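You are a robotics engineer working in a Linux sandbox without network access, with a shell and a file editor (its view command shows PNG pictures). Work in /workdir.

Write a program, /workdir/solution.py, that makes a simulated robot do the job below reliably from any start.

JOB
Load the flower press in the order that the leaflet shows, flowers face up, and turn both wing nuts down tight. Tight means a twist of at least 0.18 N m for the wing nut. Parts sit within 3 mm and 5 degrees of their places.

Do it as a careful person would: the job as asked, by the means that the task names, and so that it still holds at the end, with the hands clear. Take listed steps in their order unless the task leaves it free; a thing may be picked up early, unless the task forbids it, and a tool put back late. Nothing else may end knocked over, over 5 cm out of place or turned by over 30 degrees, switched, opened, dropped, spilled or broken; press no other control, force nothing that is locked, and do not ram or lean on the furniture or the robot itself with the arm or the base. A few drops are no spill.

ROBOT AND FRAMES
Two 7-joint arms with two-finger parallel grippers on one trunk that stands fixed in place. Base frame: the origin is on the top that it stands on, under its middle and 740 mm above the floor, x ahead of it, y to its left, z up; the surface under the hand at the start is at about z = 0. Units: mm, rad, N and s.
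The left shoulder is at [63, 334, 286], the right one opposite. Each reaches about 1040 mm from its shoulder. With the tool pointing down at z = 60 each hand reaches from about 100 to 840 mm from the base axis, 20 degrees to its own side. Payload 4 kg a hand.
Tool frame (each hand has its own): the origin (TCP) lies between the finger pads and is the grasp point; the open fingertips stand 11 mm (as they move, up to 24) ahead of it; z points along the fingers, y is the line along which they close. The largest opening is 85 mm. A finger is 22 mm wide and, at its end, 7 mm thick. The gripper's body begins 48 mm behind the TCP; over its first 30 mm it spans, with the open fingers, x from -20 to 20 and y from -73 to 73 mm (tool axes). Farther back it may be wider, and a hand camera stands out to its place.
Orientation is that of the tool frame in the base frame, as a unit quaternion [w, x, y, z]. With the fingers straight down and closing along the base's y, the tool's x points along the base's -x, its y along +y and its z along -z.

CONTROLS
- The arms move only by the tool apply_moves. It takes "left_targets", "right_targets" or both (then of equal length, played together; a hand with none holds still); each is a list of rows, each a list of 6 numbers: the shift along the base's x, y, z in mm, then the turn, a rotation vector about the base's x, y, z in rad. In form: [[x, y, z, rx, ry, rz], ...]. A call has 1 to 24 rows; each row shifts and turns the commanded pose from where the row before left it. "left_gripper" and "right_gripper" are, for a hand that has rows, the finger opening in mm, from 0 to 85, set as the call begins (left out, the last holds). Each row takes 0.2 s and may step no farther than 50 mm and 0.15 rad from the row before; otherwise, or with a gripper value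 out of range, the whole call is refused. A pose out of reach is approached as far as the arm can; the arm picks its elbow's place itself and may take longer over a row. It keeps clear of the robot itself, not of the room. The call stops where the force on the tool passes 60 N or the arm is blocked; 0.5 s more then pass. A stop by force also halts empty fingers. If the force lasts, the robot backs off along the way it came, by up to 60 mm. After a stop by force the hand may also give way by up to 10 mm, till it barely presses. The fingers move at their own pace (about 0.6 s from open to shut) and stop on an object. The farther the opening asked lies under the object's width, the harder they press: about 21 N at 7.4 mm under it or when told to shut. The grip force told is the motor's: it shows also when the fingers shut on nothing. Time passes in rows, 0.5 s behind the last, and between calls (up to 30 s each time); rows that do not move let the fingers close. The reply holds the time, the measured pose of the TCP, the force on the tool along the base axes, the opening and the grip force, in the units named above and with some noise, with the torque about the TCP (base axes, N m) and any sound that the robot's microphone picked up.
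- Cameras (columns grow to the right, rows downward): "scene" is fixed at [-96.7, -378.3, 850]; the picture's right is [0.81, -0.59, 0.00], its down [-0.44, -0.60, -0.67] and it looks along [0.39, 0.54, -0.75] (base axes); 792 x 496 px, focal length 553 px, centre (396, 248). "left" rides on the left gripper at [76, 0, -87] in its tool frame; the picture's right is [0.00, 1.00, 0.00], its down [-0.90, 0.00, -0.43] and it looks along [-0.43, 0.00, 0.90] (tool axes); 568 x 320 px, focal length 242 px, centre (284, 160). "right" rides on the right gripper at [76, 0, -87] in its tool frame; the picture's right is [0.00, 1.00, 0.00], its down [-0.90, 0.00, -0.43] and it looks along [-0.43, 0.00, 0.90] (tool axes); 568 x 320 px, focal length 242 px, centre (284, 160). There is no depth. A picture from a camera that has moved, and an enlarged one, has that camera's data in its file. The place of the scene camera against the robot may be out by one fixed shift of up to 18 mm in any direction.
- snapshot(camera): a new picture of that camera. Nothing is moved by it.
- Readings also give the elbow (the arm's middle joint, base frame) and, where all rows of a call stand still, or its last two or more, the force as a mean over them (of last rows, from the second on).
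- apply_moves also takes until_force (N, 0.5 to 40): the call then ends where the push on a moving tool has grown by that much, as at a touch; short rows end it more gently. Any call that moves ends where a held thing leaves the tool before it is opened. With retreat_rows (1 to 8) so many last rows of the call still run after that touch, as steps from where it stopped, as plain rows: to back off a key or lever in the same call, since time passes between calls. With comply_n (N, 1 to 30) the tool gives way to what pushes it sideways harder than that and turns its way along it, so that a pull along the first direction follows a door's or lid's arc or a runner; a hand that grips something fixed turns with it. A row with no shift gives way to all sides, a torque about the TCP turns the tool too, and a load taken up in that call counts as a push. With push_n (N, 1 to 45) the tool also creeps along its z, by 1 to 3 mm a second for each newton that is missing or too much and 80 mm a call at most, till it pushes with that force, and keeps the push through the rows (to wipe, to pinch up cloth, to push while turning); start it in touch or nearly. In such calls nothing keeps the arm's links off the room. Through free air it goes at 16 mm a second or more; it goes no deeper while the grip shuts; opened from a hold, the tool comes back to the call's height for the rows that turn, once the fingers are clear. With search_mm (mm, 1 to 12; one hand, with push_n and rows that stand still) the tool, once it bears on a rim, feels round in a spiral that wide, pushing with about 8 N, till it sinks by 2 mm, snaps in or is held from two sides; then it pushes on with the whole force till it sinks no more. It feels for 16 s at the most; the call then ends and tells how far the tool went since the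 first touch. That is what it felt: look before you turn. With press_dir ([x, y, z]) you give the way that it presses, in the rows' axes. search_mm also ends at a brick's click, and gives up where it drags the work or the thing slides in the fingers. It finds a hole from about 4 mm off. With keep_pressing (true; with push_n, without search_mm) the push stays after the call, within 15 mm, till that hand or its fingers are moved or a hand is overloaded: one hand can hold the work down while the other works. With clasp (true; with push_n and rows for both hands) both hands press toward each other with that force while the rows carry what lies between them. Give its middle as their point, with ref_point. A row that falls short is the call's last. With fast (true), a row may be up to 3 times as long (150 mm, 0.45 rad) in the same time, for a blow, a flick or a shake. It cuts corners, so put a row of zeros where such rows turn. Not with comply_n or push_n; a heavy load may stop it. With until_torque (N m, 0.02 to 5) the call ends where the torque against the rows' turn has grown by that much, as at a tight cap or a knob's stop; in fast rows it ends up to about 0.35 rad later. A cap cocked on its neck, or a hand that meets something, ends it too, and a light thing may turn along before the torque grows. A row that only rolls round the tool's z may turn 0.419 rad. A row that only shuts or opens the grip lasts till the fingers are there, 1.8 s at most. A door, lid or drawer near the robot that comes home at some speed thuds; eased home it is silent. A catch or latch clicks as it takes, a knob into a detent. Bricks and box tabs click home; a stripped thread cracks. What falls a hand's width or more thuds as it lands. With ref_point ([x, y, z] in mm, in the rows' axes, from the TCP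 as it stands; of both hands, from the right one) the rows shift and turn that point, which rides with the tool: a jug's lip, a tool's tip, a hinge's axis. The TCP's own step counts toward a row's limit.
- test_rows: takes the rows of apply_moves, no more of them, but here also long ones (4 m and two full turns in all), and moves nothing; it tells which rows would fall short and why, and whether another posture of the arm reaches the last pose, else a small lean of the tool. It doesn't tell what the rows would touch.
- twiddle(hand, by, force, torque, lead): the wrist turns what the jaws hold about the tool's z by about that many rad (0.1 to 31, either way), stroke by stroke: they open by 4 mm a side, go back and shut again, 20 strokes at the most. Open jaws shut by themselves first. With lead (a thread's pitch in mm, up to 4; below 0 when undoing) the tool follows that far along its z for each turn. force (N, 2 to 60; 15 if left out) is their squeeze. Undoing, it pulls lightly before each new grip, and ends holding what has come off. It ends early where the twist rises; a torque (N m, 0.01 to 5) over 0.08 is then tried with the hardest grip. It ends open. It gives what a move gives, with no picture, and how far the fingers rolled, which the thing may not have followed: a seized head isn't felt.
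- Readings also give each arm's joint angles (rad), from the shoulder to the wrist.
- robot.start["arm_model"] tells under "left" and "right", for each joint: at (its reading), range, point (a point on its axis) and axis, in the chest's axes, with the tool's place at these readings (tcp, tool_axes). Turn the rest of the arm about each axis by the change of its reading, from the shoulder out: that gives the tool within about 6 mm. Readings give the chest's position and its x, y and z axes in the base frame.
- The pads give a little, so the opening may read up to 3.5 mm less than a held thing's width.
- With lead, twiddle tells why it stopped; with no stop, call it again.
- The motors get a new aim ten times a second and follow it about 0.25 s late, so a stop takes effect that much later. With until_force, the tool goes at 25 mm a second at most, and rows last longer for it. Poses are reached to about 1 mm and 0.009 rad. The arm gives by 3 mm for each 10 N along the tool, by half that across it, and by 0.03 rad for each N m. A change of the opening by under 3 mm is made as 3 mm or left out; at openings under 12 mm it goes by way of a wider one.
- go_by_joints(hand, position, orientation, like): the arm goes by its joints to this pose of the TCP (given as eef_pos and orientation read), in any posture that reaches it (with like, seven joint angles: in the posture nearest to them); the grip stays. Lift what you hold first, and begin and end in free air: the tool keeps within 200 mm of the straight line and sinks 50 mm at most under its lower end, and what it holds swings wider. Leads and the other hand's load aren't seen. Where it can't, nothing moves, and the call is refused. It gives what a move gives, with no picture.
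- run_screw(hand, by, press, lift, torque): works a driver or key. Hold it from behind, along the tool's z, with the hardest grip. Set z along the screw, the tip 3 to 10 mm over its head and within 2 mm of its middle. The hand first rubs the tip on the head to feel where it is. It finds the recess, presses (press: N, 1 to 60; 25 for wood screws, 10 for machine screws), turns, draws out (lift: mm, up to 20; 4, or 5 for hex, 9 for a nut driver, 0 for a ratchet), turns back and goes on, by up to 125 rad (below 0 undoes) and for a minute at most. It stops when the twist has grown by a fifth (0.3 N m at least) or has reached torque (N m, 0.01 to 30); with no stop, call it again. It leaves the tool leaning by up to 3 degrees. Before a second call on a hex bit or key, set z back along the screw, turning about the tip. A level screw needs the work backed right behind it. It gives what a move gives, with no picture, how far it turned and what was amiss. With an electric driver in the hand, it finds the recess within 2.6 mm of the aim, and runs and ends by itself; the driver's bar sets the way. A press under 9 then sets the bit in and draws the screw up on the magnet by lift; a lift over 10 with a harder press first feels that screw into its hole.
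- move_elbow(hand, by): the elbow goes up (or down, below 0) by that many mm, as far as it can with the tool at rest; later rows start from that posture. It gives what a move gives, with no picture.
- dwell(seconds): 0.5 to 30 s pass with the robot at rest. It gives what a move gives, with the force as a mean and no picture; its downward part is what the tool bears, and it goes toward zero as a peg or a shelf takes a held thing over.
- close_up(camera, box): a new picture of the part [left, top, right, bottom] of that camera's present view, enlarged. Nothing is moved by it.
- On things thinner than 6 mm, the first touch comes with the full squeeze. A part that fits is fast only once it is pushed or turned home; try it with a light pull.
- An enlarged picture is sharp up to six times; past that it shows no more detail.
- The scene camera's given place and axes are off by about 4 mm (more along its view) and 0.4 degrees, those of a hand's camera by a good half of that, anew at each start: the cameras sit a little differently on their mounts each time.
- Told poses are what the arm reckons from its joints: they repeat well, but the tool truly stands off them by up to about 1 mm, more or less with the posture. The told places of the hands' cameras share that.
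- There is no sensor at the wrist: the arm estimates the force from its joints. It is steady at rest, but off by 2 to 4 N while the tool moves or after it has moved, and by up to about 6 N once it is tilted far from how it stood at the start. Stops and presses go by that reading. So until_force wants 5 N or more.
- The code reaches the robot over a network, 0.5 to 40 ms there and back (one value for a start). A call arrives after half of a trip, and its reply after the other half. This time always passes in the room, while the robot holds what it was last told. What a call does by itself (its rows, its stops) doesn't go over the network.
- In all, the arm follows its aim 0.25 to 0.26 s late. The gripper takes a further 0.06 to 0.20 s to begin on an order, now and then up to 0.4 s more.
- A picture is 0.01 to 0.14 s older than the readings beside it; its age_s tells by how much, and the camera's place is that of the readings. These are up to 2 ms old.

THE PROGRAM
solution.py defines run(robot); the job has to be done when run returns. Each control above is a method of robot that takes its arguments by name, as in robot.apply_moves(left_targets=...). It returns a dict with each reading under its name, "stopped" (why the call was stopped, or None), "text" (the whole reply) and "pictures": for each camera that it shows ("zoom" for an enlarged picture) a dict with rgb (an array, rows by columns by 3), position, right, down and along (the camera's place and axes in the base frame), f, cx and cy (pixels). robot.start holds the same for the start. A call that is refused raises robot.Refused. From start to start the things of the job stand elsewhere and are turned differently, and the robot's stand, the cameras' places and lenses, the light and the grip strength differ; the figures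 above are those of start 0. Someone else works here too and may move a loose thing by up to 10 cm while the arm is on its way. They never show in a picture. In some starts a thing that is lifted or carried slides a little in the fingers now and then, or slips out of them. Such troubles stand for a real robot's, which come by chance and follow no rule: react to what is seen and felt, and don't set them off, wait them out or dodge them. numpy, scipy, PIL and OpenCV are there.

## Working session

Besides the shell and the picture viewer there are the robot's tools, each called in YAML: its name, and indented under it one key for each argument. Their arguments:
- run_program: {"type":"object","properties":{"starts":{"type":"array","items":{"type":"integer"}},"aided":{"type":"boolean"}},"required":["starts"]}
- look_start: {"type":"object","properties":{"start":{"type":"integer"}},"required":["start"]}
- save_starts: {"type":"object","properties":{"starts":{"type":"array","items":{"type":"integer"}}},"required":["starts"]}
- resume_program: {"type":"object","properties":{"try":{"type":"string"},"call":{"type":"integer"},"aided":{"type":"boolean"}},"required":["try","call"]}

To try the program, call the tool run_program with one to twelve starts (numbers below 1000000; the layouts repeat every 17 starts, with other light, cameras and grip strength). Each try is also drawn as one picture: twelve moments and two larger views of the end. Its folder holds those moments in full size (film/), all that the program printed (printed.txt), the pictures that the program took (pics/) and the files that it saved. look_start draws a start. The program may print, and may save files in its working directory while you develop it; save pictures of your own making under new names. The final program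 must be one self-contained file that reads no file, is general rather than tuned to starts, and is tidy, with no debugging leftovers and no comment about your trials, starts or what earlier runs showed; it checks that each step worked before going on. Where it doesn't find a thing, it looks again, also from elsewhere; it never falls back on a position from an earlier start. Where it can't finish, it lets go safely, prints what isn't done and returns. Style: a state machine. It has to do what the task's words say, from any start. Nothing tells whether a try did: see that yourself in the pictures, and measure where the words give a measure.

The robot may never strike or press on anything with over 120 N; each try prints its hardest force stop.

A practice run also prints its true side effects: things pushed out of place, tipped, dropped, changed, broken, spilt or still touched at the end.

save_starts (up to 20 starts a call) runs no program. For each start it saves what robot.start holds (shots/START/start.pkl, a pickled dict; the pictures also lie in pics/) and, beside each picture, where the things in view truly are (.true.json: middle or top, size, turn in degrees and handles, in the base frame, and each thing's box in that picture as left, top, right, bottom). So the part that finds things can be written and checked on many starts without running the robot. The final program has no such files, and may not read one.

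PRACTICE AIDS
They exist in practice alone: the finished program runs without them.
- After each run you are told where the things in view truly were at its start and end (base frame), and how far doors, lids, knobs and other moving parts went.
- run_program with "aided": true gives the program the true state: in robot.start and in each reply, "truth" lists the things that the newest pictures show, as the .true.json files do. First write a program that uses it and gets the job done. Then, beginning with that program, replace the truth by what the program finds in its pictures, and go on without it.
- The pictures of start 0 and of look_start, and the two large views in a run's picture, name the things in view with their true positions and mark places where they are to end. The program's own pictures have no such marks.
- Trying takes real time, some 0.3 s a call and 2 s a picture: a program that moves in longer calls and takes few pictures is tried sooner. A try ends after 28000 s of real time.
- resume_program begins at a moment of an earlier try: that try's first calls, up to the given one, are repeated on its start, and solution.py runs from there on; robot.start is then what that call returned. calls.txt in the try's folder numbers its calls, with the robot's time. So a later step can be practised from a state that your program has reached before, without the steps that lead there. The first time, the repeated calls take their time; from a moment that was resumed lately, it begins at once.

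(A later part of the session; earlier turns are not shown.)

```bash
cd /workdir && sed -n 300,600p dev/p8_job.py
```

```text
            return self.bring_nut
        return self.bring_layer if thing.face_up else self.turn_over

    # States: putting right what has slipped or fallen

    def recover(self):
        """After a setback, empty the hand gently and take a new look at everything."""
        arm = self.arm
        if self.hold is not None and arm.opening > 2:
            return self.put_back
        self.set_hold(None)
        if arm.read("grip_force") > 5:
            arm.ease_off()
            self.let_go()
        return self.survey

    def put_back(self):
        """Lay the held thing on the rest that it came from, or else on a free part of the table."""
        arm = self.use(self.arm)
        arm.rise_to(CARRY_HEIGHT + 25)
        self.failed.append((self.thing.place, self.grip))
        strain, place = easiest(arm, either_way(self.thing.pose), self.hold, self.thing.kind)
        at_home = self.thing.on_rest and strain < 1.5
        self.set_down(place @ self.hold if at_home else self.bench.free_spot(arm, self.hold))
        return self.survey

    def drag(self):
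        """Slide a card that leans on something, or is hemmed in, with the fingertips on its face."""
        arm, thing = self.arm, self.thing
        self.failed.append((thing.place, self.grip))
        middle = apply(thing.pose, (0, np.clip(40 * thing.pose[2, 1], -8, 8), thing.kind.height))
        pose = tool_pose(*middle + (0, 0, fingertip(DRAG_OPENING)), heading(self.grip.pose(thing)))
        arm.travel(raised(pose, 100), DRAG_OPENING)
        arm.reach(raised(pose, 20))
        arm.feel_down_to(raised(pose, -4))
        way = way_out(thing, self.bench.obstacles(thing))
        descent = -0.6 * way @ thing.pose[:3, 2] / thing.pose[2, 2]
        arm.command([STILL] * 3 + split(np.r_[way + (0, 0, descent), 0, 0, 0], 2.0), push_n=DRAG_PUSH)
        log('drag', way, arm.pose[:3, 3] - pose[:3, 3], arm.read('wrist_force'))  #DBG
        arm.rise_to(120)
        thing.pose = flat_pose(*thing.place + way, heading(thing.pose))
        return self.examine

    def turn_over(self):
        """A layer lies face down: hold it upright between the hands, and take it from its other side."""
        giver, taker, kind = self.arm, self.arm.other, self.thing.kind
        toward = np.sign(taker.shoulder[1]) * np.pi / 2
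        giver.travel(raised(giver.pose, 100), within=ROUGHLY)
        giver.travel(tool_pose(*HANDOVER, toward, np.pi / 2))
        self.check_hold(self.look())
        layer = turned_over(self.carried())
        layer.pose = max(either_way(layer.pose), key=lambda way: way[2, 0])
        held_at = apply(inverse(layer.pose), giver.pose[:3, 3])[0]
        grip = Grip(taker, held_at + HANDOVER_GAP * (1 if held_at < 6 else -1), 0, 0, kind.width + 20)
        taker.travel(grip.pose(layer, 70), grip.opening)
        taker.reach(grip.pose(layer, -3), pace=10.0, within=1.5)
        log('handover', held_at, taker.error(grip.pose(layer, -3)))  #DBG
        self.close_on(taker, kind)
        self.let_go()
        self.arm, self.thing, self.grip = taker, layer, grip
        self.set_hold(inverse(layer.pose) @ taker.pose)
        giver.reach(giver.pose @ shift(0, 0, -70), pace=20.0)
        self.use(taker)
        self.check_hold(self.look())
        strain, _ = easiest(taker, either_way(self.bench.seat), self.hold, kind)
        return self.bring_layer if strain < 1.5 else self.put_back

    def right_nut(self):
        """A nut lies on its side: take it by its wing tips, and tip it onto its flange at a free place."""
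        wings = wings_of(self.thing)
        cost, grip, _ = self.plan_grip(wings, self.rig.arms.values())
        log('right', cost, grip.arm.side, grip.opening)  #DBG
        arm = self.use(grip.arm)
        self.failed.append((wings.place, grip))
        arm.travel(raised(grip.pose(wings), 100), grip.opening)
        self.take(wings, grip)
        pose = tool_pose(0, 0, 0, 0, RIGHTING_LEAN)
        rim = apply(pose @ inverse(self.hold), drum(10.5, 0))
        pose = self.bench.free_spot(arm, shift(*-rim[rim[:, 2].argmin()]) @ pose)
        log('spot', pose[:3, 3], heading(pose), arm.strain(pose))  #DBG
        self.set_down(pose)
        return self.survey

    # States: a layer

    def bring_layer(self):
        """Carry the layer to the press, and measure both in the same pictures."""
        arm, bench, kind, views = self.arm, self.bench, self.thing.kind, []
        _, above = easiest(arm, either_way(raised(bench.press, CARRY_HEIGHT + 8)), self.hold, kind)
        camera_ahead = abs((self.hold @ arm.mount)[0, 3])
        for viewpoint in viewpoints(arm, above @ self.hold, BASE.length / 2 - camera_ahead, 110):
            arm.travel(viewpoint, within=ROUGHLY)
            view = self.look()
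            self.check_hold(view)
            if not face_shown([view], kind, self.carried().pose):
                raise Trouble(f"the {kind.name} does not show its face")
            views.append(view.without(self.carried().solid(1.5)))
        return self.thread_layer if bench.measure_press(views) else self.bring_layer

    def thread_layer(self):
        """Lower the layer onto both posts; where it rests on one, try again a little to the side."""
        arm = self.arm
        press = aligned(self.bench.press, self.carried().pose)
        arm.travel(raised(press, CARRY_HEIGHT) @ self.hold)
        arm.reach(raised(press, POST_TOP + 9) @ self.hold, pace=10.0)
        self.check_hold(self.look())
        for probe in PROBES:
            place = press @ shift(*probe, 0)
            arm.reach(raised(place, POST_TOP + 5) @ self.hold, pace=10.0, within=0.5)
            missing = arm.feel_down_to(raised(place, POST_TOP - 10) @ self.hold)
            log('in', probe, missing, difference(inverse(place) @ self.carried().pose, np.eye(4)) * [1, 1, 1, 80, 80, 80], arm.read('wrist_force'))  #DBG
            if max(missing, self.check_hold(self.look())) < 5:
                return self.lower_layer
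            arm.reach(raised(arm.pose, 18 - missing), pace=10.0)
        arm.reach(raised(arm.pose, 30), pace=15.0)
        return self.bring_layer

    def lower_layer(self):
        arm, layer = self.arm, self.carried()
        tips = apply(self.hold, finger_outline(layer.kind.width))[:, 2].min()
        pose = raised(arm.pose, self.bench.height + max(-tips, 0) + 0.5 - layer.place[2])
        if arm.feel_down_to(pose) > 3:
            arm.feel_down_to(pose)
        log('seat', arm.pose[2, 3] - pose[2, 3], tips, arm.read('wrist_force'))  #DBG
        self.let_go()
        return self.inspect_layer

    def inspect_layer(self):
        arm, bench, kind = self.arm, self.bench, self.thing.kind
        arm.reach(raised(arm.pose, 110), pace=25.0)
        view = self.look()
        with contextlib.suppress(Trouble):
            bench.measure_press([view.without(Thing(kind, bench.seat).solid(3))])
        fit = fit_edges([view], outline_of(kind), bench.seat, ON_POSTS, 4.0)
        layer = Thing(kind, fit.pose, face_shown([view], kind, fit.pose) > 0.65)
        log('inspect', fit.support, layer.face_up, difference(fit.pose, bench.seat))  #DBG
        if fit.support < 0.5 or not bench.seated(layer):
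            raise Trouble(f"the {kind.name} does not lie in its place")
        return self.count_layer

    def count_layer(self):
        print(f"The {self.thing.kind.name} is in the press.")
        self.bench.forget(self.thing)
        self.bench.layers += 1
        self.failed.clear()
        return self.choose

    # States: a wing nut

    def bring_nut(self):
        """Carry the nut to a free post, measure the post's top, and set the nut on it."""
        arm, bench = self.arm, self.bench
        _, self.stroke_yaw, self.end = self.plan_stroke(arm)
        log('stroke plan', _, self.stroke_yaw, self.end)  #DBG
        axes = turn(0, 0, self.stroke_yaw - heading(self.hold))
        arm.travel(shift(*bench.post(self.end) + (0, 0, 60)) @ axes @ self.hold)
        if not bench.measure_press([self.look().without(self.carried().solid(5))]):
            return self.bring_nut
        post, views = bench.post(self.end), []
        for viewpoint in viewpoints(arm, shift(*post + (0, 0, 25)) @ axes @ self.hold, -25, 28):
            arm.reach(viewpoint, within=ROUGHLY)
            views.append(look_closely(arm, post, 40).without(self.carried().solid(4)))
        fit = fit_shape(views, POST_SHAPE, [shift(*post + step) for step in grid((-3, 0, 3), (-3, 0, 3), (0,))],
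                        (1, 1, 1, 0, 0, 0))
        log('post', fit.support, fit.pose[:3, 3], fit.pose[:3, 3] - post)  #DBG
        if fit.support < 0.75:
            raise Trouble("the post is not where it was")
        self.check_hold(self.look(self.carried()))
        arm.reach(shift(*fit.pose[:2, 3], POST_TOP + 9) @ axes @ self.hold, within=0.5)
        return self.set_nut

    def set_nut(self):
        """Lower the nut onto the post, and feel round for it if it does not sink."""
        arm, hold = self.arm, self.hold
        if arm.opening < NUT.width - 5:
            raise Trouble("the wing nut has slid in the fingers")
        self.note_nut(self.end)
        arm.feel_down_to(raised(arm.pose, THREAD_START + hold[2, 3] - arm.pose[2, 3]))
        log('nut down', (arm.pose @ inverse(hold))[:3, 3], arm.read('wrist_force'))  #DBG
        for search in ({}, {"search_mm": 3.0}):
            if arm.pose[2, 3] - hold[2, 3] > THREAD_START + 1.6 and arm.opening > NUT.width - 5:
                arm.command([STILL] * 4, push_n=START_PUSH, **search)
                log('searched', search, (arm.pose @ inverse(hold))[:3, 3])  #DBG
        if abs(arm.pose[2, 3] - hold[2, 3] - THREAD_START) > 2.2 or arm.opening < NUT.width - 5:
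            raise Trouble("the wing nut may not be on its post")
        return self.turn_nut

    def turn_nut(self):
        """One clockwise stroke. The nut is tight once the twist has grown amply, or takes the press along."""
        arm, bench, twists = self.arm, self.bench, self.twists[self.arm]
        push = HOLDING_PUSH if self.strokes else START_PUSH
        arm.check(arm.command([STILL] * 4, push_n=push, keep_pressing=True))
        bench.measure_press([self.look()])
        resting_yaw, tight = heading(bench.press), False
        low = self.strokes > 10 or self.nut_height < STACK_TOP + 1.8
        remaining = np.pi + wrap(heading(arm.pose) - self.stroke_yaw)
        n0 = len(twists)  #DBG
        while remaining > 0.03 and not tight:
            step = min(remaining, FINE_STEP if low else COARSE_STEP)
            arm.roll(-step, push)
            remaining -= step
            twists.append(arm.read("moment")[2])
            growth = np.mean(twists[-3:]) - np.median(twists)
            low = low or twists[-1] - np.median(twists) > AMPLE_TWIST
            if low and (growth > SOME_TWIST or len(twists) < 12 or remaining <= 0.03):
                bench.measure_press([self.look()])
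                tight = growth > AMPLE_TWIST or wrap(resting_yaw - heading(bench.press)) > PRESS_FOLLOWS
        log('stroke', self.strokes, np.array(twists[n0:]), 'turned', wrap(resting_yaw - heading(bench.press)), 'F', arm.read('wrist_force'), arm.opening, arm.pose[:3, 3], 'base', np.median(twists), 'h', self.nut_height)  #DBG
        self.nut_height -= 0.4 * THREAD_PITCH
        self.strokes += 1
        place = arm.pose[:2, 3]
        arm.ease_off()
        arm.set_fingers(WINGS_CLEAR)
        arm.reach(self.tool_at_nut(place, heading(arm.pose)), within=2.5)
        if tight or self.strokes == MOST_STROKES:
            return self.count_nut if tight and self.nut_height < STACK_TOP + 2.5 else self.abandon_nut
        return self.regrip_nut

    def regrip_nut(self):
        """Roll back with open fingers; the nut, seen from both sides, is then taken by its hub."""
        arm = self.arm
        nut = Thing(NUT, shift(*arm.pose[:2, 3], self.nut_height))
        views = [self.look(nut)]
        for _ in range(2):
            arm.roll(np.pi / 2)
            arm.raise_elbow()
        views.append(self.look(nut))
        fit = fit_shape(views, NUT_SHAPE, [nut.pose @ turn(0, 0, yaw) for yaw in HALF_TURN], (1, 1, 1, 0, 0, 0.06))
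        log('regrip', self.strokes, fit.support, fit.pose[:3, 3], difference(fit.pose, nut.pose)[:3])  #DBG
        if fit.support < 0.65:
            if self.strokes < 2:
                del self.bench.nuts[self.end]
            raise Trouble("no wing nut is seen on the post")
        yaw = self.stroke_yaw + wrap(heading(fit.pose) - NUT_FLAT - self.stroke_yaw + 1.2, np.pi) - 1.2
        pose = self.tool_at_nut(fit.pose[:2, 3], yaw)
        arm.reach(raised(pose, max(arm.pose[2, 3] - pose[2, 3], 0)), opening=WINGS_CLEAR)
        arm.reach(pose, pace=8.0, within=0.7)
        self.close_on(arm, NUT)
        self.nut_height = min(self.nut_height, arm.pose[2, 3] - fingertip(NUT.width) - FLANGE_TOP + 0.5)
        return self.turn_nut

    def return_to_nut(self):
        """After a setback, go back to the nut that is on its post but not tight."""
        bench = self.bench
        plans = [(self.plan_stroke(arm, [self.end]), arm) for arm in self.rig.arms.values()]
        (_, self.stroke_yaw, _), arm = min(plans, key=lambda plan: plan[0][0] - 0.5 * bool(self.twists[plan[1]]))
        self.use(arm).travel(tool_pose(*bench.post(self.end) + (0, 0, 100), self.stroke_yaw - np.pi), WINGS_CLEAR)
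        if not bench.measure_press([self.look()]):
            return self.return_to_nut
        arm.reach(tool_pose(*bench.post(self.end) + (0, 0, 55), self.stroke_yaw - np.pi))
        return self.regrip_nut

    def count_nut(self):
        self.arm.reach(raised(self.arm.pose, 45), pace=15.0)
        print("A wing nut is tight.")
        self.bench.nuts[self.end] = True
        self.failed.clear()
        return self.choose

    def abandon_nut(self):
        print("Giving up: a wing nut does not come down tight on the top board.")
        return None

    # The end

    def leave(self):
        """Set down what is held, take the hands away, and tell what is not done."""
        for arm in (self.arm, self.arm.other):
            with contextlib.suppress(Trouble, self.rig.robot.Refused):
                if len(arm.load):
                    arm.feel_down_to(raised(arm.pose, -self.carried().solid()[:, 2].min()))
                    self.let_go()
                elif arm.read("grip_force") > 5:
                    arm.ease_off()
                    arm.set_fingers(FULL_OPENING)
                arm.withdraw()
        left = self.bench.left_to_do()
        print("Not done: " + "; ".join(left) + "." if left else "The press is loaded and both wing nuts are tight.")


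def run(robot):
    Job(robot).run()
```

```bash
cd /workdir && cat dev/off.py dev/lib.py dev/wrap.py dev/drop.py && ls dev runs
```

```text
exec(open('/workdir/dev/lib.py').read())
import os,types,time,json
exec(compile(''.join(open(f).read() for f in sorted(glob.glob('/workdir/dev/p[1-8]*_*.py'))),'parts','exec'))
RUNS=['014_start9','014_start4']+['015_start%d'%i for i in(0,12,1000,15,2,7,16,5)]
KINDS={k.name:k for k in LAYERS+(BASE,NUT)}
def exact(run): return run+'/../'+run
def open_run(run):
    S=pickle.load(open(f'/workdir/runs/{run}/shots.pkl','rb')); n=int(run.split('start')[1])
    rig=Rig(types.SimpleNamespace(start=pickle.load(open(f'/workdir/shots/{n if os.path.exists(f"/workdir/shots/{n}") else n%17}/start.pkl','rb'))))
    return S,rig
def view(p,rig):
    p['rgb']=cv2.imdecode(p['png'],1); rig.reading=p['state']
    v=View(p,rig,rig.arms.get(p['cam'])); v.tag=p['tag']; v.truth=p['truth']; del p['rgb']; return v
def things(truth):
    out=[]
    for t in truth or []:
        if t['name'] in KINDS:
            th=Thing(KINDS[t['name']],flat_pose(*t['centre'][:2],t['centre'][2]-t['size'][2]/2-(.5 if t['size'][2]%2 else 0),np.radians(t['yaw']))); th.tilt=t['tilt']; out.append(th)
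    return out
PAL=np.array([(70,90,130),(230,230,230),(0,180,0),(255,100,180),(130,0,255),(200,90,0),(240,220,120),(255,255,0),(0,0,0)])
def labelpic(v): return PAL[v.labels]*(0.35+.65*v.free[...,None])
def layout_truth(n):
    tr={}
    for f in sorted(glob.glob(f'/workdir/shots/{n%17}/pics/*.true.json')):
        for t in json.load(open(f))['things']: tr[t['name'],tuple(t['centre'])]=t
    return list(tr.values())
def drawfit(v,outline,pose,k=3):
    im=cv2.resize(v.rgb,None,fx=k,fy=k,interpolation=cv2.INTER_CUBIC).clip(0,255).astype('u1'); n,(P,U,A,D)=trace(v,outline,pose,v.pose,1.0)
    for u in v.project(apply(pose,outline.points)): cv2.circle(im,tuple(np.int32((u+.5)*k)),1,(0,0,255),-1)
    m=np.sum((v.project(apply(pose,P))-U)*A,1)/D
    for u,mm in zip(U,m): cv2.circle(im,tuple(np.int32((u+.5)*k)),2,(0,255,0) if abs(mm)<2 else (255,0,0),-1)
    return im
def calibrate(S,rig,verbose=False):
    for h,a in rig.arms.items():
        V=[view(p,rig) for p in S if p['tag']=='calib' and p['cam']==h]
        if not V: continue
        T=[t for v in V for t in things(v.truth)]; b=[t for t in T if t.kind is BASE][0]; top=max([t.place[2]+t.kind.height for t in T if np.linalg.norm(t.place[:2]-b.place[:2])<8])
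        if top>17: V=[v.without(apply(b.pose,grid((-95,95),(-27,27),(16,top)))) if 0 else v for v in V]
        t0=time.time(); F=fit_edges(V,outline_of(BASE),b.pose,ON_TABLE,calibrate=True); a.mount=F.mount
        if verbose: print(h,'top',top,'sup %.2f'%F.support,'base',difference(F.pose,b.pose)*[1,1,1,57,57,57],'mount',difference(F.mount,CAMERA_MOUNT)*[1,1,1,1e3,1e3,1e3],'single',np.array([(inverse(F.pose)@fit_edges([v],outline_of(BASE),F.pose,(10,10,5,.001,.001,.1)).pose)[:3,3] for v in V]).T.round(1).tolist(),'%.1fs'%(time.time()-t0))
def drawshape(v,shape,pose,show=False):
    c=shape.paint(v,pose); im=v.rgb.copy()
    if show:
        g=np.median(v.tones[(c<0)&(v.free>0)],axis=0); im=np.dstack([127+127*np.clip(shape.evidence(v,g),-1,1)*v.free]*3)
    im[cv2.morphologyEx(np.uint8(c>0),cv2.MORPH_GRADIENT,np.ones((2,2)))>0]=(0,0,255); return im
def rec(run):
    R=pickle.load(open(glob.glob(f'/workdir/runs/{run}/rec.pkl')[0],'rb')); return R
def recview(R,n,rig):
    name,k,r=R[n]; p=dict(list(r['pictures'].values())[0]); p['rgb']=cv2.imdecode(p['rgb'],1)
    rig.reading=next(R[i][2] for i in range(n,-1,-1) if isinstance(R[i][2],dict) and 'clock' in R[i][2]); return View(p,rig,rig.arms.get(k.get('camera')))
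def recrig(R): return Rig(types.SimpleNamespace(start=R[0][2]))
def calls(run,a,b,side):
    R=rec(run); rig=recrig(R); arm=rig.arms[side]
    for n in range(a,b+1):
        name,k,r=R[n]
        if isinstance(r,str): print(n,name,r); continue
        if 'clock' in r: rig.reading=r
        rows=np.array(k.get(side+'_targets',[[0]*6])); 
        print(n,name,len(rows),rows.sum(0),{a:b for a,b in k.items() if 'targets' not in a and a not in('position','orientation','like')},'->',arm.pose[:3,3],'yaw %.2f'%heading(arm.pose),np.array(arm.read('joint angles')),'st %.1f'%arm.strain(arm.pose),[l[:170] for l in r['text'].split('\n') if not l.startswith(('left_','right_','chest','clock','picture'))])
def log(*a): pass
def snaps(R,a,b): return [n for n in range(a,b+1) if R[n][0] in('snapshot','close_up')]
def logmounts(run,rig):
    import re
    for l in open(f'/workdir/runs/{run}/log.txt'):
        if ' calibrate ' in l and 'STATE' not in l:
            d=np.array(re.findall(r'\[([^\]]*)\]',l)[1].split(),float)/[1,1,1,1e3,1e3,1e3]; rig.arms[l.split()[3]].mount=moved(CAMERA_MOUNT,d)
def opened(run):
    R=rec(run); rig=recrig(R); logmounts(run,rig); Bench(rig).note_room([recview([('s',{'camera':c},dict(R[0][2],pictures={c:R[0][2]['pictures'][c]}))],0,rig) for c in('scene','left','right')]); return R,rig
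def brief(run,a,b,side):
    R=rec(run); rig=recrig(R); arm=rig.arms[side]
    for n in range(a,b+1):
        name,k,r=R[n]
        if isinstance(r,str) or 'clock' not in r: continue
        rig.reading=r; rows=np.array(k.get(side+'_targets',[[0]*6])).sum(0)
        print(n,name[:6],rows[[2,5]],k.get(side+'_gripper',''),k.get('push_n',''),'%.1f'%r['clock'],arm.pose[:3,3].round(1),'yaw %.2f'%heading(arm.pose),'op',arm.opening,arm.read('wrist_force'),arm.read('moment')[2],(r['stopped'] or '')[:25])
import pickle,cv2,numpy as np,glob,sys
np.set_printoptions(precision=2,suppress=True,linewidth=200)
def load(run):
    S=pickle.load(open(glob.glob(f'/workdir/runs/{run}*/shots.pkl')[0],'rb'))
    for p in S: p['rgb']=cv2.imdecode(p['png'],1)
    return S
def sheet(ims,cols,w,out='/workdir/w/a.png',labels=None,h=None):
    h=h or int(w*320/568); R=[]
    for i,im in enumerate(ims):
        im=np.clip(im,0,255).astype('u1')
        if im.ndim==2: im=np.dstack([im]*3)
        k=min(w/im.shape[1],h/im.shape[0]); im=cv2.resize(im[:,:,::-1],None,fx=k,fy=k,interpolation=cv2.INTER_AREA if k<1 else cv2.INTER_CUBIC)
        c=np.zeros((h,w,3),'u1'); c[:im.shape[0],:im.shape[1]]=im[:h,:w]
        if labels: cv2.putText(c,str(labels[i]),(4,14),0,.5,(0,0,255),1)
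        R.append(c)
    while len(R)%cols: R.append(R[0]*0)
    cv2.imwrite(out,np.vstack([np.hstack(R[i:i+cols]) for i in range(0,len(R),cols)]))
def sub(f,a,b):
    f=glob.glob('/workdir/dev/'+f+'_*.py')[0]; s=open(f).read(); assert s.count(a)==1,(f,s.count(a),a); open(f,'w').write(s.replace(a,b))


import builtins, pickle, time, traceback
np.set_printoptions(precision=2, suppress=True, linewidth=250)
LOG = []; REC = []; NOW = {'clock': 0, 'n': 0, 't0': time.time()}
def log(*a):
    a = ['%.2f' % x if isinstance(x, (float, np.floating)) else str(x) for x in a]
    LOG.append('%4d %4.0f ' % (NOW['n'], NOW['clock']) + ' '.join(a))
def print(*a):
    log('PRINT', *a)
    if not str(a[0]).startswith(('The ', 'A wing')) or 'loaded' in a[0]:
        NOW['p'] = NOW.get('p', 0) + 1
        if NOW['p'] < 5 or not a[0].startswith('Setback'): builtins.print('%.0f' % NOW['clock'], str(a[0])[:90])
def slim(r):
    r = dict(r); r['pictures'] = {k: dict(p, rgb=cv2.imencode('.png', np.asarray(p['rgb']))[1]) for k, p in r.get('pictures', {}).items()}
    return r
class Spy:
    def __init__(s, robot): s.robot = robot; s.start = robot.start; s.Refused = robot.Refused; REC.append(('start', {}, slim(robot.start)))
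    def __getattr__(s, name):
        def call(**k):
            NOW['n'] += 1
            try: r = getattr(s.robot, name)(**k)
            except s.Refused as e: REC.append((name, k, str(e))); log('REFUSED', name, e); raise
            REC.append((name, k, slim(r))); NOW['clock'] = r.get('clock', NOW['clock'])
            if r.get('stopped'): log('STOP', name, r['stopped'][:150])
            for l in r['text'].split('\n'):
                if 'sound' in l or 'microphone' in l or 'heard' in l: log('SOUND', l[:150])
            return r
        return call
_run = run
def run(robot):
    try: _run(Spy(robot))
    except Exception: t = traceback.format_exc(); log(t); builtins.print(t[-700:])
    log('wall %.0f' % (time.time() - NOW['t0']))
    open('log.txt', 'w').write('\n'.join(LOG) + '\n'); pickle.dump(REC, open('rec.pkl', 'wb'))


# dev only: make carried things fall at a random place near the press
_bring = {'bring_layer': Job.bring_layer, 'bring_nut': Job.bring_nut}
DROPPED = collections.Counter()
def _dropper(name):
    def state(self):
        key = self.bench.layers, len(self.bench.nuts)
        if key[0] in DROP_AT and DROPPED[key] < 1:
            DROPPED[key] += 1
            rng = np.random.default_rng(int(abs(self.rig.robot.start['left_eef_pos'][0] * 10)) + key[0] + key[1])
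            for _ in range(30):
                above = self.bench.press @ flat_pose(rng.uniform(-50, 50), rng.uniform(-90, 90), 96, rng.uniform(-.4, .4))
                s, above = easiest(self.arm, either_way(above), self.hold, self.thing.kind)
                if s < 0.7: break
            self.arm.travel(above @ self.hold, within=ROUGHLY)
            log('DROP', self.thing.kind.name, (inverse(self.bench.press) @ above)[:3, 3])
            self.arm.set_fingers(80)
            raise Trouble('dropped on purpose') if not self.set_hold(None) else None
        return _bring[name](self)
    state.__name__ = name
    return state
DROP_AT = (0, 1, 2, 3, 4)
Job.bring_layer, Job.bring_nut = _dropper('bring_layer'), _dropper('bring_nut')
dev:
build.sh
c1.py
c2.py
drop.py
fake.py
kin0.py
last.sh
lib.py
losses.py
mast.py
mont.py
nutlog.py
off.py
p1_base.py
p2_arms.py
p3_kit.py
p4_views.py
p5_find.py
p5b_fit.py
p5c_shape.py
p6_grips.py
p7_bench.py
p8_job.py
rect.py
t1.py
t10.py
t2.py
t3.py
t4.py
t5.py
t6.py
t7.py
t8.py
t9.py
wrap.py
x1.py
x2.py
x3.py
x4.py
x_base.py

runs:
002_start0
003_start15
005_start0
006_start11
007_start11
008_start11
009_start11
010_start11
011_start11
012_start14
012_start15
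013_start11
014_start0
014_start1000
014_start12
014_start15
014_start4
014_start9
015_start0
015_start1000
015_start12
015_start15
015_start16
015_start2
015_start5
015_start7
016_start11
017_start0
017_start11
017_start14
017_start15
018_start0
018_start11
018_start14
018_start15
018_start3
018_start4
019_start0
019_start11
019_start14
019_start15
019_start3
019_start4
020_start0
020_start11
020_start14
020_start15
020_start3
020_start4
021_start0
021_start1
021_start10
021_start13
021_start15
021_start4
021_start6
021_start8
```

```bash
cd /workdir && cat dev/p4_views.py dev/p5_find.py
```

```text
# ---------------------------------------------------------------------------------------------
# Pictures
# ---------------------------------------------------------------------------------------------

# The middle and the spread of each colour's tones (see View.measure_tones).
COLOURS = {"mat": ((0.0, 0.0, -0.1), (0.07, 0.07, 0.45)),
           "pale": ((0.11, -0.18, 0.45), (0.06, 0.07, 0.28)),
           "green": ((-0.26, -0.47, 0.05), (0.10, 0.13, 0.40)),
           "pink": ((0.48, 0.01, 0.12), (0.12, 0.09, 0.35)),
           "violet": ((0.45, 0.55, -0.5), (0.15, 0.20, 0.35)),
           "orange": ((0.45, -0.52, -0.1), (0.07, 0.10, 0.30)),
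           "beech": ((0.28, -0.46, 0.3), (0.05, 0.10, 0.18)),
           "gold": ((0.37, -1.05, -0.3), (0.13, 0.27, 0.55))}
LABEL = {name: number for number, name in enumerate(COLOURS)}
NO_COLOUR, UNSEEN = -1, -2


def finger_solids(opening):
    """Corner points of convex solids that cover the fingers, in the tool frame."""
    pad, tip = opening / 2, fingertip(opening)
    sections = [[(11.5, pad - 0.5, tip), (11.5, pad + 8, tip), (11.5, pad - 0.5, tip - 39)],
                [(9, pad + 4, tip - 4), (9, pad + 15, tip - 9), (13, pad + 23, tip - 40), (13, pad, tip - 38)],
                [(18, pad - 1, tip - 43), (13, pad + 25, tip - 38), (18, 72, -65), (18, 12, -70)],
                [(17, 0, -49), (17, 40, -49), (17, 40, -70), (17, 0, -70)]]
    return [np.array([(way * x, side * y, z) for x, y, z in section for way in (-1, 1)])
            for section in sections for side in (-1, 1)]


class View:
    """A picture, the pose of its camera, and the pixels that the robot hides."""

    def __init__(self, picture, rig, arm=None):
        self.rig, self.arm, self.focal = rig, arm, picture["f"]
        self.centre = np.array([picture["cx"], picture["cy"]]) - 0.5
        self.rgb = np.asarray(picture["rgb"], np.float32)
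        self.size = np.array(self.rgb.shape[1::-1])
        self.told = shift(*picture["position"])
        self.told[:3, :3] = np.c_[picture["right"], picture["down"], picture["along"]]
        self.tool = arm.pose if arm else None
        self.trust = 1.0 if arm else 0.85
        self.free = self.mask(np.vstack([MAST] + [each.body(each is not arm) for each in rig.arms.values()]))
        if arm:
            for solid in finger_solids(arm.opening):
                self.hide(apply(self.tool, solid))
        self.tones = self.measure_tones()
        self.labels = self.name_colours()

    @property
    def pose(self):
        return self.tool @ self.arm.mount if self.arm else self.told

    def project(self, points, pose=None):
        seen = apply(inverse(self.pose if pose is None else pose), points)
        return seen[..., :2] / np.maximum(seen[..., 2:], 1.0) * self.focal + self.centre

    def rays(self, stride):
        """Unit directions of every so many pixels."""
        columns, rows = np.meshgrid(*(np.arange(stride / 2 - 0.5, size, stride) for size in self.size))
        rays = np.dstack([columns - self.centre[0], rows - self.centre[1], np.full(rows.shape, self.focal)])
        return rays @ self.pose[:3, :3].T / np.linalg.norm(rays, axis=2, keepdims=True)

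    def mask(self, balls):
        way = balls[:, :3] - self.pose[:3, 3]
        tangent = np.sum(way ** 2, axis=1) - (balls[:, 3] + 4) ** 2
        hidden = np.any(self.rays(4) @ way[tangent > 0].T > np.sqrt(tangent[tangent > 0]), axis=2)
        return cv2.resize(np.uint8(~hidden), self.size.tolist(), interpolation=cv2.INTER_NEAREST)

    def hide(self, solid):
        """Take the picture of a convex solid out of the usable pixels."""
        outline = cv2.convexHull(np.int32(np.clip(self.project(solid), -9000, 9000).round()))
        cv2.fillConvexPoly(self.free, outline, 0)

    @staticmethod
    def sample(image, pixels):
        flat = np.float32(pixels).reshape(-1, pixels.shape[-2], 2)
        return cv2.remap(image, flat, None, cv2.INTER_LINEAR).reshape(pixels.shape[:-1] + image.shape[2:])

    def shows(self, pixels):
        return self.sample(self.free * 255, pixels) > 250

    def measure_tones(self):
        """Logarithms of red over green, of blue over green and of green, each less that of the table's mat."""
        logs = np.log(cv2.GaussianBlur(self.rgb, (0, 0), 0.6) + 8)
        tones = np.dstack([logs[..., 0] - logs[..., 1], logs[..., 2] - logs[..., 1], logs[..., 1]])
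        rays, eye, memory = self.rays(4), self.pose[:3, 3], self.rig.mat_tones
        pixels = self.project(eye + rays * 100)
        usable = self.rig.on_mat(eye - rays * eye[2] / np.minimum(rays[..., 2:], -0.01)) & self.shows(pixels)
        table = self.sample(tones, pixels)[usable]
        if self.arm not in memory and len(table) > 200:
            by_blueness = table[np.argsort(table[:, 1] - table[:, 0])]
            memory[self.arm] = np.median(by_blueness[int(0.6 * len(table)):int(0.9 * len(table))], axis=0)
        usual = memory.get(self.arm, np.float32([-0.04, 0.1, 4.8]))
        mat = table[np.all(np.abs(table - usual) < (0.06, 0.06, 0.6), axis=1)]
        return tones - (np.median(mat, axis=0) if len(mat) > 200 else usual)

    def name_colours(self):
        """The number of each pixel's nearest colour, or NO_COLOUR."""
        distances = np.array([np.sum(((self.tones - np.float32(middle)) / np.float32(spread)) ** 2, axis=2)
                              for middle, spread in COLOURS.values()])
        labels = np.where(distances.min(axis=0) < 14, distances.argmin(axis=0), NO_COLOUR)
        labels[self.rgb[..., :2].min(axis=2) > 245] = LABEL["pale"]
        return labels.astype(np.int8)

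    def colours_at(self, points):
        """The colour's number at each point, or UNSEEN."""
        pixels = np.rint(self.project(points)).astype(np.int32)
        inside = np.all((pixels >= 0) & (pixels < self.size), axis=-1)
        columns, rows = np.moveaxis(pixels * inside[..., None], -1, 0)
        return np.where(inside & (self.free[rows, columns] > 0), self.labels[rows, columns], UNSEEN)

    def covers(self, thing):
        return np.mean(self.colours_at(apply(thing.pose, border(thing.kind, 0, thing.kind.height))) != UNSEEN) > 0.8

    def without(self, *solids):
        """The same picture, less what these solids hide."""
        view = copy.copy(self)
        view.free = self.free.copy()
        for solid in solids:
            view.hide(solid)
        return view


def look(rig, arm=None):
    """A picture by a hand's camera, or else by the scene camera."""
    camera = arm.side if arm else "scene"
    return View(rig.call("snapshot", camera=camera)["pictures"][camera], rig, arm)


def look_closely(arm, point, size):
    """An enlarged picture, so many mm high, round a point."""
    lens = arm.rig.robot.start["pictures"][arm.side]
    seen = apply(inverse(arm.pose @ arm.mount), point)
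    whole = np.array(np.shape(lens["rgb"])[1::-1])
    half = np.minimum(np.array([1.4, 1.0]) * size / 2 * lens["f"] / max(seen[2], 60), whole / 2)
    middle = np.clip(seen[:2] / max(seen[2], 60) * lens["f"] + (lens["cx"], lens["cy"]), half, whole - half)
    box = [int(edge) for edge in (*middle - half, *middle + half)]
    return View(arm.rig.call("close_up", camera=arm.side, box=box)["pictures"]["zoom"], arm.rig, arm)


# ---------------------------------------------------------------------------------------------
# Finding things by their colours. A pattern is a list of (points, colour, whether it is wanted).
# ---------------------------------------------------------------------------------------------

RASTER = 8


def border(kind, margin, height):
    """Points along a part's outline, a margin outside it."""
    length, width = kind.half[:2] + margin
    return np.vstack([grid(np.linspace(-length, length, 9), (-width, width), (height,)),
                      grid((-length, length), np.linspace(-0.6 * width, 0.6 * width, 4), (height,))])


def petals(kind):
    """Points on each of the flowers, or doilies, that a layer has on its face."""
    return np.array([grid(np.add(x, (-8, -6, 6, 8)), (-2, 0, 2), (kind.height,)) for x in kind.spots])


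def part_pattern(kind):
    """Only its flowers tell the violet blotter from a vent card, and only doilies the top board from the base."""
    pattern = [(np.vstack([border(kind, -4, kind.height), border(kind, -9, kind.height)]), kind.colour, True),
               (border(kind, 7, kind.height), kind.colour, False)]
    if kind is VIOLET:
        pattern.append((np.vstack(petals(VIOLET)), VIOLET.marks, True))
    if kind is BASE:
        pattern.append((np.vstack(petals(BOARD)), BOARD.marks, False))
    return pattern


def press_pattern(top, height):
    """The base, with the upper face of its topmost layer at this height."""
    if top is BASE:
        return part_pattern(BASE)
    rim = [] if top is BOARD else [(border(BASE, -3, BASE.height), "orange", True)]
    return rim + [(np.vstack([border(top, -4, height), border(top, -9, height)]), top.colour, True),
                  (border(BASE, 9, BASE.height), "orange", False)]


def leaflet_pattern():
    edge = np.linspace(-200, 200, 17)
    return [(on_leaflet(edge, (9,)), "pale", True), (grid(edge, (-12,), (0,)), "pale", False),
            (on_leaflet((-202, 202), (10, 40, 80, 130, 190)), "pale", True),
            (on_leaflet((-224, 224), (2, 10, 18)), "pale", False)]


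def likeness(views, pattern, places, height):
    """From 0 to 1, how well the pictures show a pattern at each of the places (x, y, yaw)."""
    cos, sin = np.cos(places[:, 2:]), np.sin(places[:, 2:])
    score = np.ones(len(places))
    for points, colour, wanted in pattern:
        x, y, z = points.T
        world = np.dstack([places[:, :1] + cos * x - sin * y, places[:, 1:2] + sin * x + cos * y,
                           np.broadcast_to(z + height, (len(places), len(z)))])
        labels = np.hstack([view.colours_at(world) for view in views])
        seen = np.sum(labels != UNSEEN, axis=1)
        right = np.sum(labels == LABEL[colour], axis=1)
        right = right if wanted else seen - right
        score *= right / np.maximum(seen, (0.7 if wanted else 0.5) * len(points))
    return score


def search(views, pattern, seeds, yaws, height, count):
    """The best few distinct matches of a pattern, as (likeness, pose)."""
    places = np.c_[np.repeat(seeds, len(yaws), axis=0), np.tile(yaws, len(seeds))]
    scores, found = likeness(views, pattern, places, height), []
    for _ in range(count if len(places) else 0):
        if scores.max() < 0.2:
            break
        place = places[scores.argmax()]
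        scores[np.linalg.norm(places[:, :2] - place[:2], axis=1) < 40] = 0
        for size in (4.0, 2.0, 1.0):
            near = place + grid(*[range(-2, 3)] * 3) * (size, size, size / 100)
            local = likeness(views, pattern, near, height)
            place = near[local > local.max() - 0.02].mean(axis=0)
        found.append((local.max(), flat_pose(place[0], place[1], height, place[2])))
    return sorted(found, key=lambda match: -match[0])


def table_points(height):
    """A raster, along the mat's axes, of all places where the mat can lie."""
    return apply(MAT_AXES, np.dstack(np.meshgrid(np.arange(0, 760, RASTER), np.arange(-760, 600, RASTER), [height])))


def seeds_of(view, colour, height):
    """Places on the mat with a good share of a colour about them."""
    points = table_points(height)
    share = cv2.blur(np.float32(view.colours_at(points) == LABEL[colour]), (7, 7))
    return points[(share > 0.25) & view.rig.on_mat(points)][:, :2]


def find_mat_edge(views):
    """Where the mat's right edge lies across the table; in doubt, nearer to the robot."""
    points = table_points(0)
    bare = np.any([view.colours_at(points) == LABEL["mat"] for view in views], axis=0)
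    count, patches = cv2.connectedComponents(cv2.morphologyEx(np.uint8(bare), cv2.MORPH_OPEN, np.ones((3, 3))))
    if count < 2:
        return 0.0
    across = points[patches == 1 + np.bincount(patches.ravel())[1:].argmax()] @ MAT_AXES[:3, 1]
    return max(across.min(), across.max() - MAT_SIZE[1])


HALF_TURN = np.arange(0, np.pi, np.pi / 24)


def find_leaflet(views):
    seeds = grid(np.arange(300, 740, 16), np.arange(-480, 590, 30))
    matches = search(views, leaflet_pattern(), seeds, np.arange(-2.5, -0.6, 0.08), 0.0, 8)
    return matches[0][1] if matches and matches[0][0] > 0.4 else None


def find_press(view, top, height):
    """The best match of the press, as (likeness, pose)."""
    seeds = seeds_of(view, top.colour, height)
    return (search([view], press_pattern(top, height), seeds, HALF_TURN, 0.0, 3) + [(0.0, None)])[0]


def face_shown(views, kind, pose):
    """Of the flowers that a layer at this pose would show, the share that the pictures do show."""
    if not kind.spots:
        return 1.0
    spots = [spot[spot != UNSEEN] for view in views for spot in view.colours_at(apply(pose, petals(kind)))]
    return np.mean([np.mean(spot == LABEL[kind.marks]) > 0.2 for spot in spots if len(spot) > 8] or 0.0)


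def find_layers(view, height=10.0):
    """The cards and the top board that a picture shows."""
    found = []
    for kind in dict.fromkeys(LAYERS):
        seeds = seeds_of(view, kind.colour, height + kind.height)
        for score, pose in search([view], part_pattern(kind), seeds, HALF_TURN, height, 5 if kind is VENT else 3):
            if score > 0.4 and not (kind is VENT and face_shown([view], VIOLET, pose)):
                found.append(Thing(kind, pose, face_shown([view], kind, pose) > 0, score))
    return found


def gold_patches(view, height):
    """The rays to gold patches that would have about a nut's size at this height."""
    gold = cv2.morphologyEx(np.uint8(view.labels == LABEL["gold"]) & view.free, cv2.MORPH_CLOSE, np.ones((3, 3)))
    _, _, stats, centres = cv2.connectedComponentsWithStats(gold)
    rays = np.c_[(centres[1:] - view.centre) / view.focal, np.ones(len(centres) - 1)] @ view.pose[:3, :3].T
    depths = (height - view.pose[2, 3]) / np.minimum(rays[:, 2], -0.01)
    areas = stats[1:, cv2.CC_STAT_AREA] * (depths / view.focal) ** 2
    return [ray / np.linalg.norm(ray) for area, ray in zip(areas, rays) if 70 < area < 1000]


def find_nuts(view, height=0.0):
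    """The wing nuts that a picture shows, taken to stand at this height."""
    found, eye = [], view.pose[:3, 3]
    for ray in gold_patches(view, height + NUT_MIDDLE):
        place = eye + ray * (height + NUT_MIDDLE - eye[2]) / ray[2]
        core = place + np.vstack([circle(12) * radius for radius in (4, 6, 8)])
        depth = -np.median(view.sample(view.tones, view.project(core))[:, 1])
        score = np.mean(view.colours_at(core) == LABEL["gold"]) * np.clip((depth - 0.35) / 0.25, 0, 1)
        if score > 0.3:
            found.append(Thing(NUT, shift(*place[:2], height), True, score))
    return found
```

```bash
cd /workdir && cat dev/p5b_fit.py dev/p5c_shape.py
```

```text
# ---------------------------------------------------------------------------------------------
# Measuring poses by edges
# ---------------------------------------------------------------------------------------------

# How far a pose may be off its first guess: the shift and the turn, in the part's own axes.
ON_TABLE = (10, 10, 0.3, 0.001, 0.001, 0.1)
UNMOVED = (1, 1, 0.3, 0.001, 0.001, 0.008)
ON_POSTS = (3, 3, 3, 0.01, 0.01, 0.03)
ANYHOW = (10, 10, 8, 0.12, 0.12, 0.1)
IN_HAND = (8, 1.5, 5, 0.01, 0.15, 0.02)
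MOUNT_SPREAD = (3, 3, 3, 0.005, 0.005, 0.005)


@dataclass
class Outline:
    """Points of a part's upper edges, the outward normals there, and the height of the walls below."""
    points: np.ndarray
    normals: np.ndarray
    wall: float
    colour: str


def circle(count):
    angles = (np.arange(count) + 0.5) * 2 * np.pi / count
    return np.c_[np.cos(angles), np.sin(angles), np.zeros(count)]


def outline_of(kind):
    length, width, _ = kind.half
    points, normals = [], []
    for side in (-1, 1):
        along = grid(np.linspace(4 - length, length - 4, 48), (side * width,), (kind.height,))
        across = grid((side * length,), np.linspace(3 - width, width - 3, 24), (kind.height,))
        points += [along, across]
        normals += [np.tile((0, side, 0), (len(along), 1)), np.tile((side, 0, 0), (len(across), 1))]
        if kind.hole:
            points.append(circle(20) * kind.hole + (side * POST_X, 0, kind.height))
            normals.append(-circle(20))
    return Outline(np.vstack(points), np.vstack(normals), kind.height, kind.colour)


def trace(view, outline, pose, camera, reach):
    """Find an outline's edges within some mm of where they are expected.

    Returns how many of its points the picture covers, and for those with an edge: the points,
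    the edge's pixels, its normals in the picture and its uncertainty in pixels.
    """
    def project(points):
        return view.project(apply(pose, points), camera)

    eye = apply(inverse(pose), camera[:3, 3])
    wall_shows = np.sum((eye - outline.points) * outline.normals, axis=1) > 0
    wall = np.linalg.norm(project(outline.points) - project(outline.points - (0, 0, outline.wall)), axis=1)
    points = outline.points - np.outer(wall_shows, (0, 0, outline.wall))
    pixels = project(points)
    across = (project(points + np.cross(outline.normals, (0, 0, 1))) - pixels)[:, ::-1] * (1, -1)
    across /= np.linalg.norm(across, axis=1, keepdims=True) + 1e-9
    across *= np.sign(np.sum(across * (project(points + outline.normals) - pixels), axis=1, keepdims=True))
    wall *= wall_shows * np.abs(np.sum(across * (pixels - project(outline.points)), axis=1)) / (wall + 1e-9)

    span = max(2.0, reach * view.focal / np.median(np.linalg.norm(eye - points, axis=1)))
    offsets = np.arange(-np.ceil(span) - 3, np.ceil(span) + 3.1, 0.5)
    lines = pixels[:, None] + across[:, None] * offsets[:, None]
    covered = view.shows(lines)[:, np.abs(offsets) <= 3].all(axis=1)
    colour = sum(view.sample(view.rgb, lines + across[:, None, ::-1] * (side, -side)) for side in (-1, 0, 1)) / 3
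    tones = view.sample(view.tones, lines)
    contrast = np.where(wall[:, None] > 1.5, 150 * np.linalg.norm(tones[:, 4:, :2] - tones[:, :-4, :2], axis=2),
                        np.linalg.norm(colour[:, 4:] - colour[:, :-4], axis=2))
    middle, spread = np.array(COLOURS[outline.colour])
    own = np.exp(-np.sum(((tones - middle) / spread)[..., :2] ** 2, axis=2) / 12)
    own = np.maximum(own, view.sample(np.float32(view.labels == LABEL[outline.colour]), lines))
    merit = (np.sqrt(contrast[:, 4:-4]) * np.minimum(own[:, :-12], own[:, 1:-11] + 0.3) * view.shows(lines)[:, 6:-6]
             * np.exp(-0.5 * (offsets[6:-6] / span) ** 2))
    peaks = (contrast[:, 4:-4] >= contrast[:, 3:-5]) & (contrast[:, 4:-4] > contrast[:, 5:-3])
    best = np.argmax(merit * peaks, axis=1)
    rows = np.arange(len(points))
    found = covered & ((merit * peaks)[rows, best] > 1.8)
    before, peak, after = (contrast[rows, best + 4 + step] for step in (-1, 0, 1))
    offset = offsets[best + 6] + 0.25 * (after - before) / np.maximum(2 * peak - before - after, 1e-6)
    doubt = 0.35 + np.minimum(wall, 2.5) * 0.5 + 4 / np.maximum(peak, 1)
    return covered.sum(), (points[found], (pixels + across * offset[:, None])[found], across[found], doubt[found])


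@dataclass
class Fit:
    pose: np.ndarray
    support: float
    doubt: float = 0.0
    mount: np.ndarray = None

    @property
    def sound(self):
        return self.support > 0.6 and self.doubt < 0.8


def fit_edges(views, outline, guess, spread, reach=8.0, calibrate=False):
    """The pose that best explains the edges in some pictures; on request also the camera's mount."""
    spread = np.r_[spread, MOUNT_SPREAD if calibrate else ()]
    state = np.zeros(len(spread))

    def cameras(state):
        return [view.pose @ nudge(state[6:]) if calibrate else view.pose for view in views]

    def misses(state, edges):
        pose = guess @ nudge(state[:6])
        return np.concatenate([np.sum((view.project(apply(pose, points), camera) - pixels) * across, axis=1) / doubt
                               for view, camera, (points, pixels, across, doubt) in zip(views, cameras(state), edges)])

    for stage in (reach, reach / 2, 2.0, 1.0):
        covered, edges = zip(*[trace(view, outline, guess @ nudge(state[:6]), camera, stage)
                               for view, camera in zip(views, cameras(state))])
        for tolerance in (4 * stage, 2 * stage, max(stage, 1.5), max(stage / 2, 1.5)):
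            miss = misses(state, edges)
            slopes = np.transpose([(misses(state + step * 1e-3, edges) - miss) / 1e-3 for step in np.diag(spread)])
            weights = 0.25 / (1 + (miss / tolerance) ** 2) ** 2
            firmness = slopes.T @ (slopes * weights[:, None]) + np.eye(len(spread))
            state -= spread * np.linalg.solve(firmness, slopes.T @ (weights * miss) + state / spread)
    hits = np.split(np.abs(misses(state, edges)) < 3, np.cumsum([len(points) for points, *_ in edges]))
    support = min([hit.sum() / count for hit, count in zip(hits, covered) if count > 30], default=0.0)
    doubt = (spread * np.sqrt(np.diag(np.linalg.inv(firmness))))[:2].max()
    mount = views[0].arm.mount @ nudge(state[6:]) if calibrate else None
    return Fit(guess @ nudge(state[:6]), support, doubt, mount)


# ---------------------------------------------------------------------------------------------
# Measuring poses by silhouettes
# ---------------------------------------------------------------------------------------------

@dataclass
class Shape:
    """Convex solids to paint in order (1 the thing, -1 its ground, 0 either), and what tells the two apart."""
    coats: list
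    evidence: Callable

    def paint(self, view, pose):
        canvas = np.zeros(view.free.shape, np.int8)
        for solid, value in self.coats:
            pixels = np.clip(view.project(apply(pose, solid)), -9000, 9000)
            cv2.fillConvexPoly(canvas, cv2.convexHull(np.int32(pixels * 16)), value, shift=4)
        return canvas


def drum(radius, *heights):
    return np.vstack([circle(20) * radius + (0, 0, height) for height in heights])


def wing(side, margin):
    profile = np.array([(6, 6), (19.4, 13.2), (19.3, 17.7), (18.2, 20.4), (12, 21.3), (6.7, 9.5)])
    profile = profile + margin * np.sign(profile - profile.mean(axis=0))
    return np.array([(side * x, y, z) for x, z in profile for y in (-1.65 - margin, 1.65 + margin)])


def yellower(view, ground):
    return (ground[1] - view.tones[..., 1] - 0.26) / 0.12


def whiter(view, ground):
    warmth, ground_warmth = view.tones[..., 0] - view.tones[..., 1], ground[0] - ground[1]
    return np.minimum((ground_warmth + 0.35) / 2 - warmth, view.tones[..., 2] - ground[2] + 0.45) / 0.08


def warm(view, _ground):
    return (view.tones[..., 0] - view.tones[..., 1] - 0.42) / 0.2


def layer_shape(kind):
    own = [LABEL[colour] for colour in (kind.colour, kind.marks) if colour]
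    thing = Thing(kind, np.eye(4))
    return Shape([(thing.solid(7), -1), (thing.solid(), 1)], lambda view, _: 2.0 * np.isin(view.labels, own) - 1)


def loaded_press_shape():
    base, board = Thing(BASE, np.eye(4)), Thing(BOARD, shift(0, 0, STACK_TOP - BOARD.height))
    return Shape([(np.vstack([base.solid(6), board.solid(6)]), -1), (np.vstack([base.solid(), board.solid()]), 0),
                  (base.solid(), 1), (board.solid(), 1)], warm)


NUT_SHAPE = Shape([(drum(13.5, 0, 9), -1), (wing(-1, 2.5), -1), (wing(1, 2.5), -1), (drum(10.5, 0, 2.6), 1),
                   (drum(8.1, 0, NUT.height), 1), (wing(-1, 0), 1), (wing(1, 0), 1)], yellower)
POST_SHAPE = Shape([(drum(6.5, -4, 2), -1), (drum(POST_RADIUS, -20, -6), 0),
                    (np.vstack([drum(POST_RADIUS, -8, -1.2), drum(POST_RADIUS - 1, 0)]), 1)], whiter)
PRESS_SHAPE = loaded_press_shape()


def climb(merit, moves):
    """The numbers, near zero, with the highest merit; they are sought by ever finer moves."""
    state = np.zeros(moves.shape[1])
    best = merit(state)
    for _ in range(5):
        for _ in range(12):
            before = state
            for move in (*moves, *-moves):
                if (value := merit(state + move)) > best:
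                    state, best = state + move, value
            if state is before:
                break
            while (value := merit(2 * state - before)) > best:
                before, state, best = state, 2 * state - before, value
        moves = moves / 2
    return state


def fit_shape(views, shape, guesses, steps):
    """The pose, near the best of some guesses, whose silhouette agrees most with the pictures."""
    evidence = []
    for view in views:
        ground = view.tones[(shape.paint(view, guesses[0]) < 0) & (view.free > 0)]
        ground = np.median(ground, axis=0) if len(ground) else np.zeros(3)
        evidence.append(np.float32(np.clip(shape.evidence(view, ground), -1, 1) * view.free))

    def merit(pose):
        canvases = [shape.paint(view, pose) for view in views]
        return sum(seen[canvas > 0].sum() - seen[canvas < 0].clip(0).sum() for canvas, seen in zip(canvases, evidence))

    def support(view, seen):
        canvas = shape.paint(view, pose) * view.free
        return min(np.sum(seen[canvas == value]) * value / max(np.sum(canvas == value), 100) for value in (1, -1))

    guess = max(guesses, key=merit)
    moves = np.diag(np.float64(steps))
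    eye = apply(inverse(guess), np.mean([view.pose[:3, 3] for view in views], axis=0))
    moves[2, :3] = steps[2] * eye / np.linalg.norm(eye)
    pose = guess @ nudge(climb(lambda state: merit(guess @ nudge(state)), moves[np.nonzero(steps)]))
    return Fit(pose, (1 + min(map(support, views, evidence))) / 2)


def nut_poses(middle):
    """How a nut can lie with its middle at a point: upright, and on its side."""
    return [[flat_pose(*middle, yaw) @ turn(roll, 0, 0) @ shift(0, 0, -NUT_MIDDLE) for yaw in yaws]
            for roll, yaws in ((0.0, HALF_TURN[::2]), (1.85, 2 * HALF_TURN))]


def measure_nut(views, around):
    """The pose of the nut that lies nearest to a point, however it lies."""
    firmness, pull = np.eye(3) * 1e-4, np.asarray(around) * 1e-4
    for view in views:
        rays = gold_patches(view, around[2])
        if not rays:
            return Fit(shift(*around), 0.0)
        eye = view.pose[:3, 3]
        ray = max(rays, key=lambda ray: ray @ (around - eye))
        across = np.eye(3) - np.outer(ray, ray)
        firmness, pull = firmness + across, pull + across @ eye
    upright, lying = nut_poses(np.linalg.solve(firmness, pull))
    fit = fit_shape(views, NUT_SHAPE, upright, (1.5, 1.5, 1.5, 0, 0, 0.1))
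    others = [fit_shape(views, NUT_SHAPE, guesses, (1.5, 1.5, 1.5, 0.15, 0.15, 0.15)) for guesses in (upright, lying)]
    return max([fit] + others, key=lambda each: each.support + 0.03 * (each is fit))


def measure_layer(views, thing, spread=ANYHOW):
    """The pose of a card or board; its silhouette helps where the edges are not found near the guess."""
    outline = outline_of(thing.kind)
    fit = fit_edges(views, outline, thing.pose, spread)
    if fit.support > 0.75:
        return fit
    rough = fit_shape(views, layer_shape(thing.kind), [thing.pose], np.multiply(spread, 0.6))
    return max(fit, fit_edges(views, outline, rough.pose, spread, 4.0), key=lambda each: each.support)


def settle_nut(views, fit):
    """A nut that is measured about upright on the table stands exactly so."""
    if tilt(fit.pose) > 0.35 or abs(fit.pose[2, 3]) > 6:
        return fit
    guesses = [flat_pose(*fit.pose[:2, 3] + step, 0, heading(fit.pose)) for step in grid(*[(-2, 0, 2)] * 2)]
    return fit_shape(views, NUT_SHAPE, guesses, (1, 1, 0, 0, 0, 0.06))


def settle_layer(views, kind, fit):
    """A layer that is measured about level with the table or with a rest lies exactly so."""
    for level in (0.0, REST_HEIGHT):
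        if tilt(fit.pose) < LEVEL and -3.0 < fit.pose[2, 3] - level < 3.3:
            flat = fit_edges(views, outline_of(kind), flat_pose(*fit.pose[:2, 3], level, heading(fit.pose)),
                             ON_TABLE, 3.0)
            return Fit(flat_pose(*flat.pose[:2, 3], level, heading(flat.pose)), fit.support, fit.doubt)
    return fit
```

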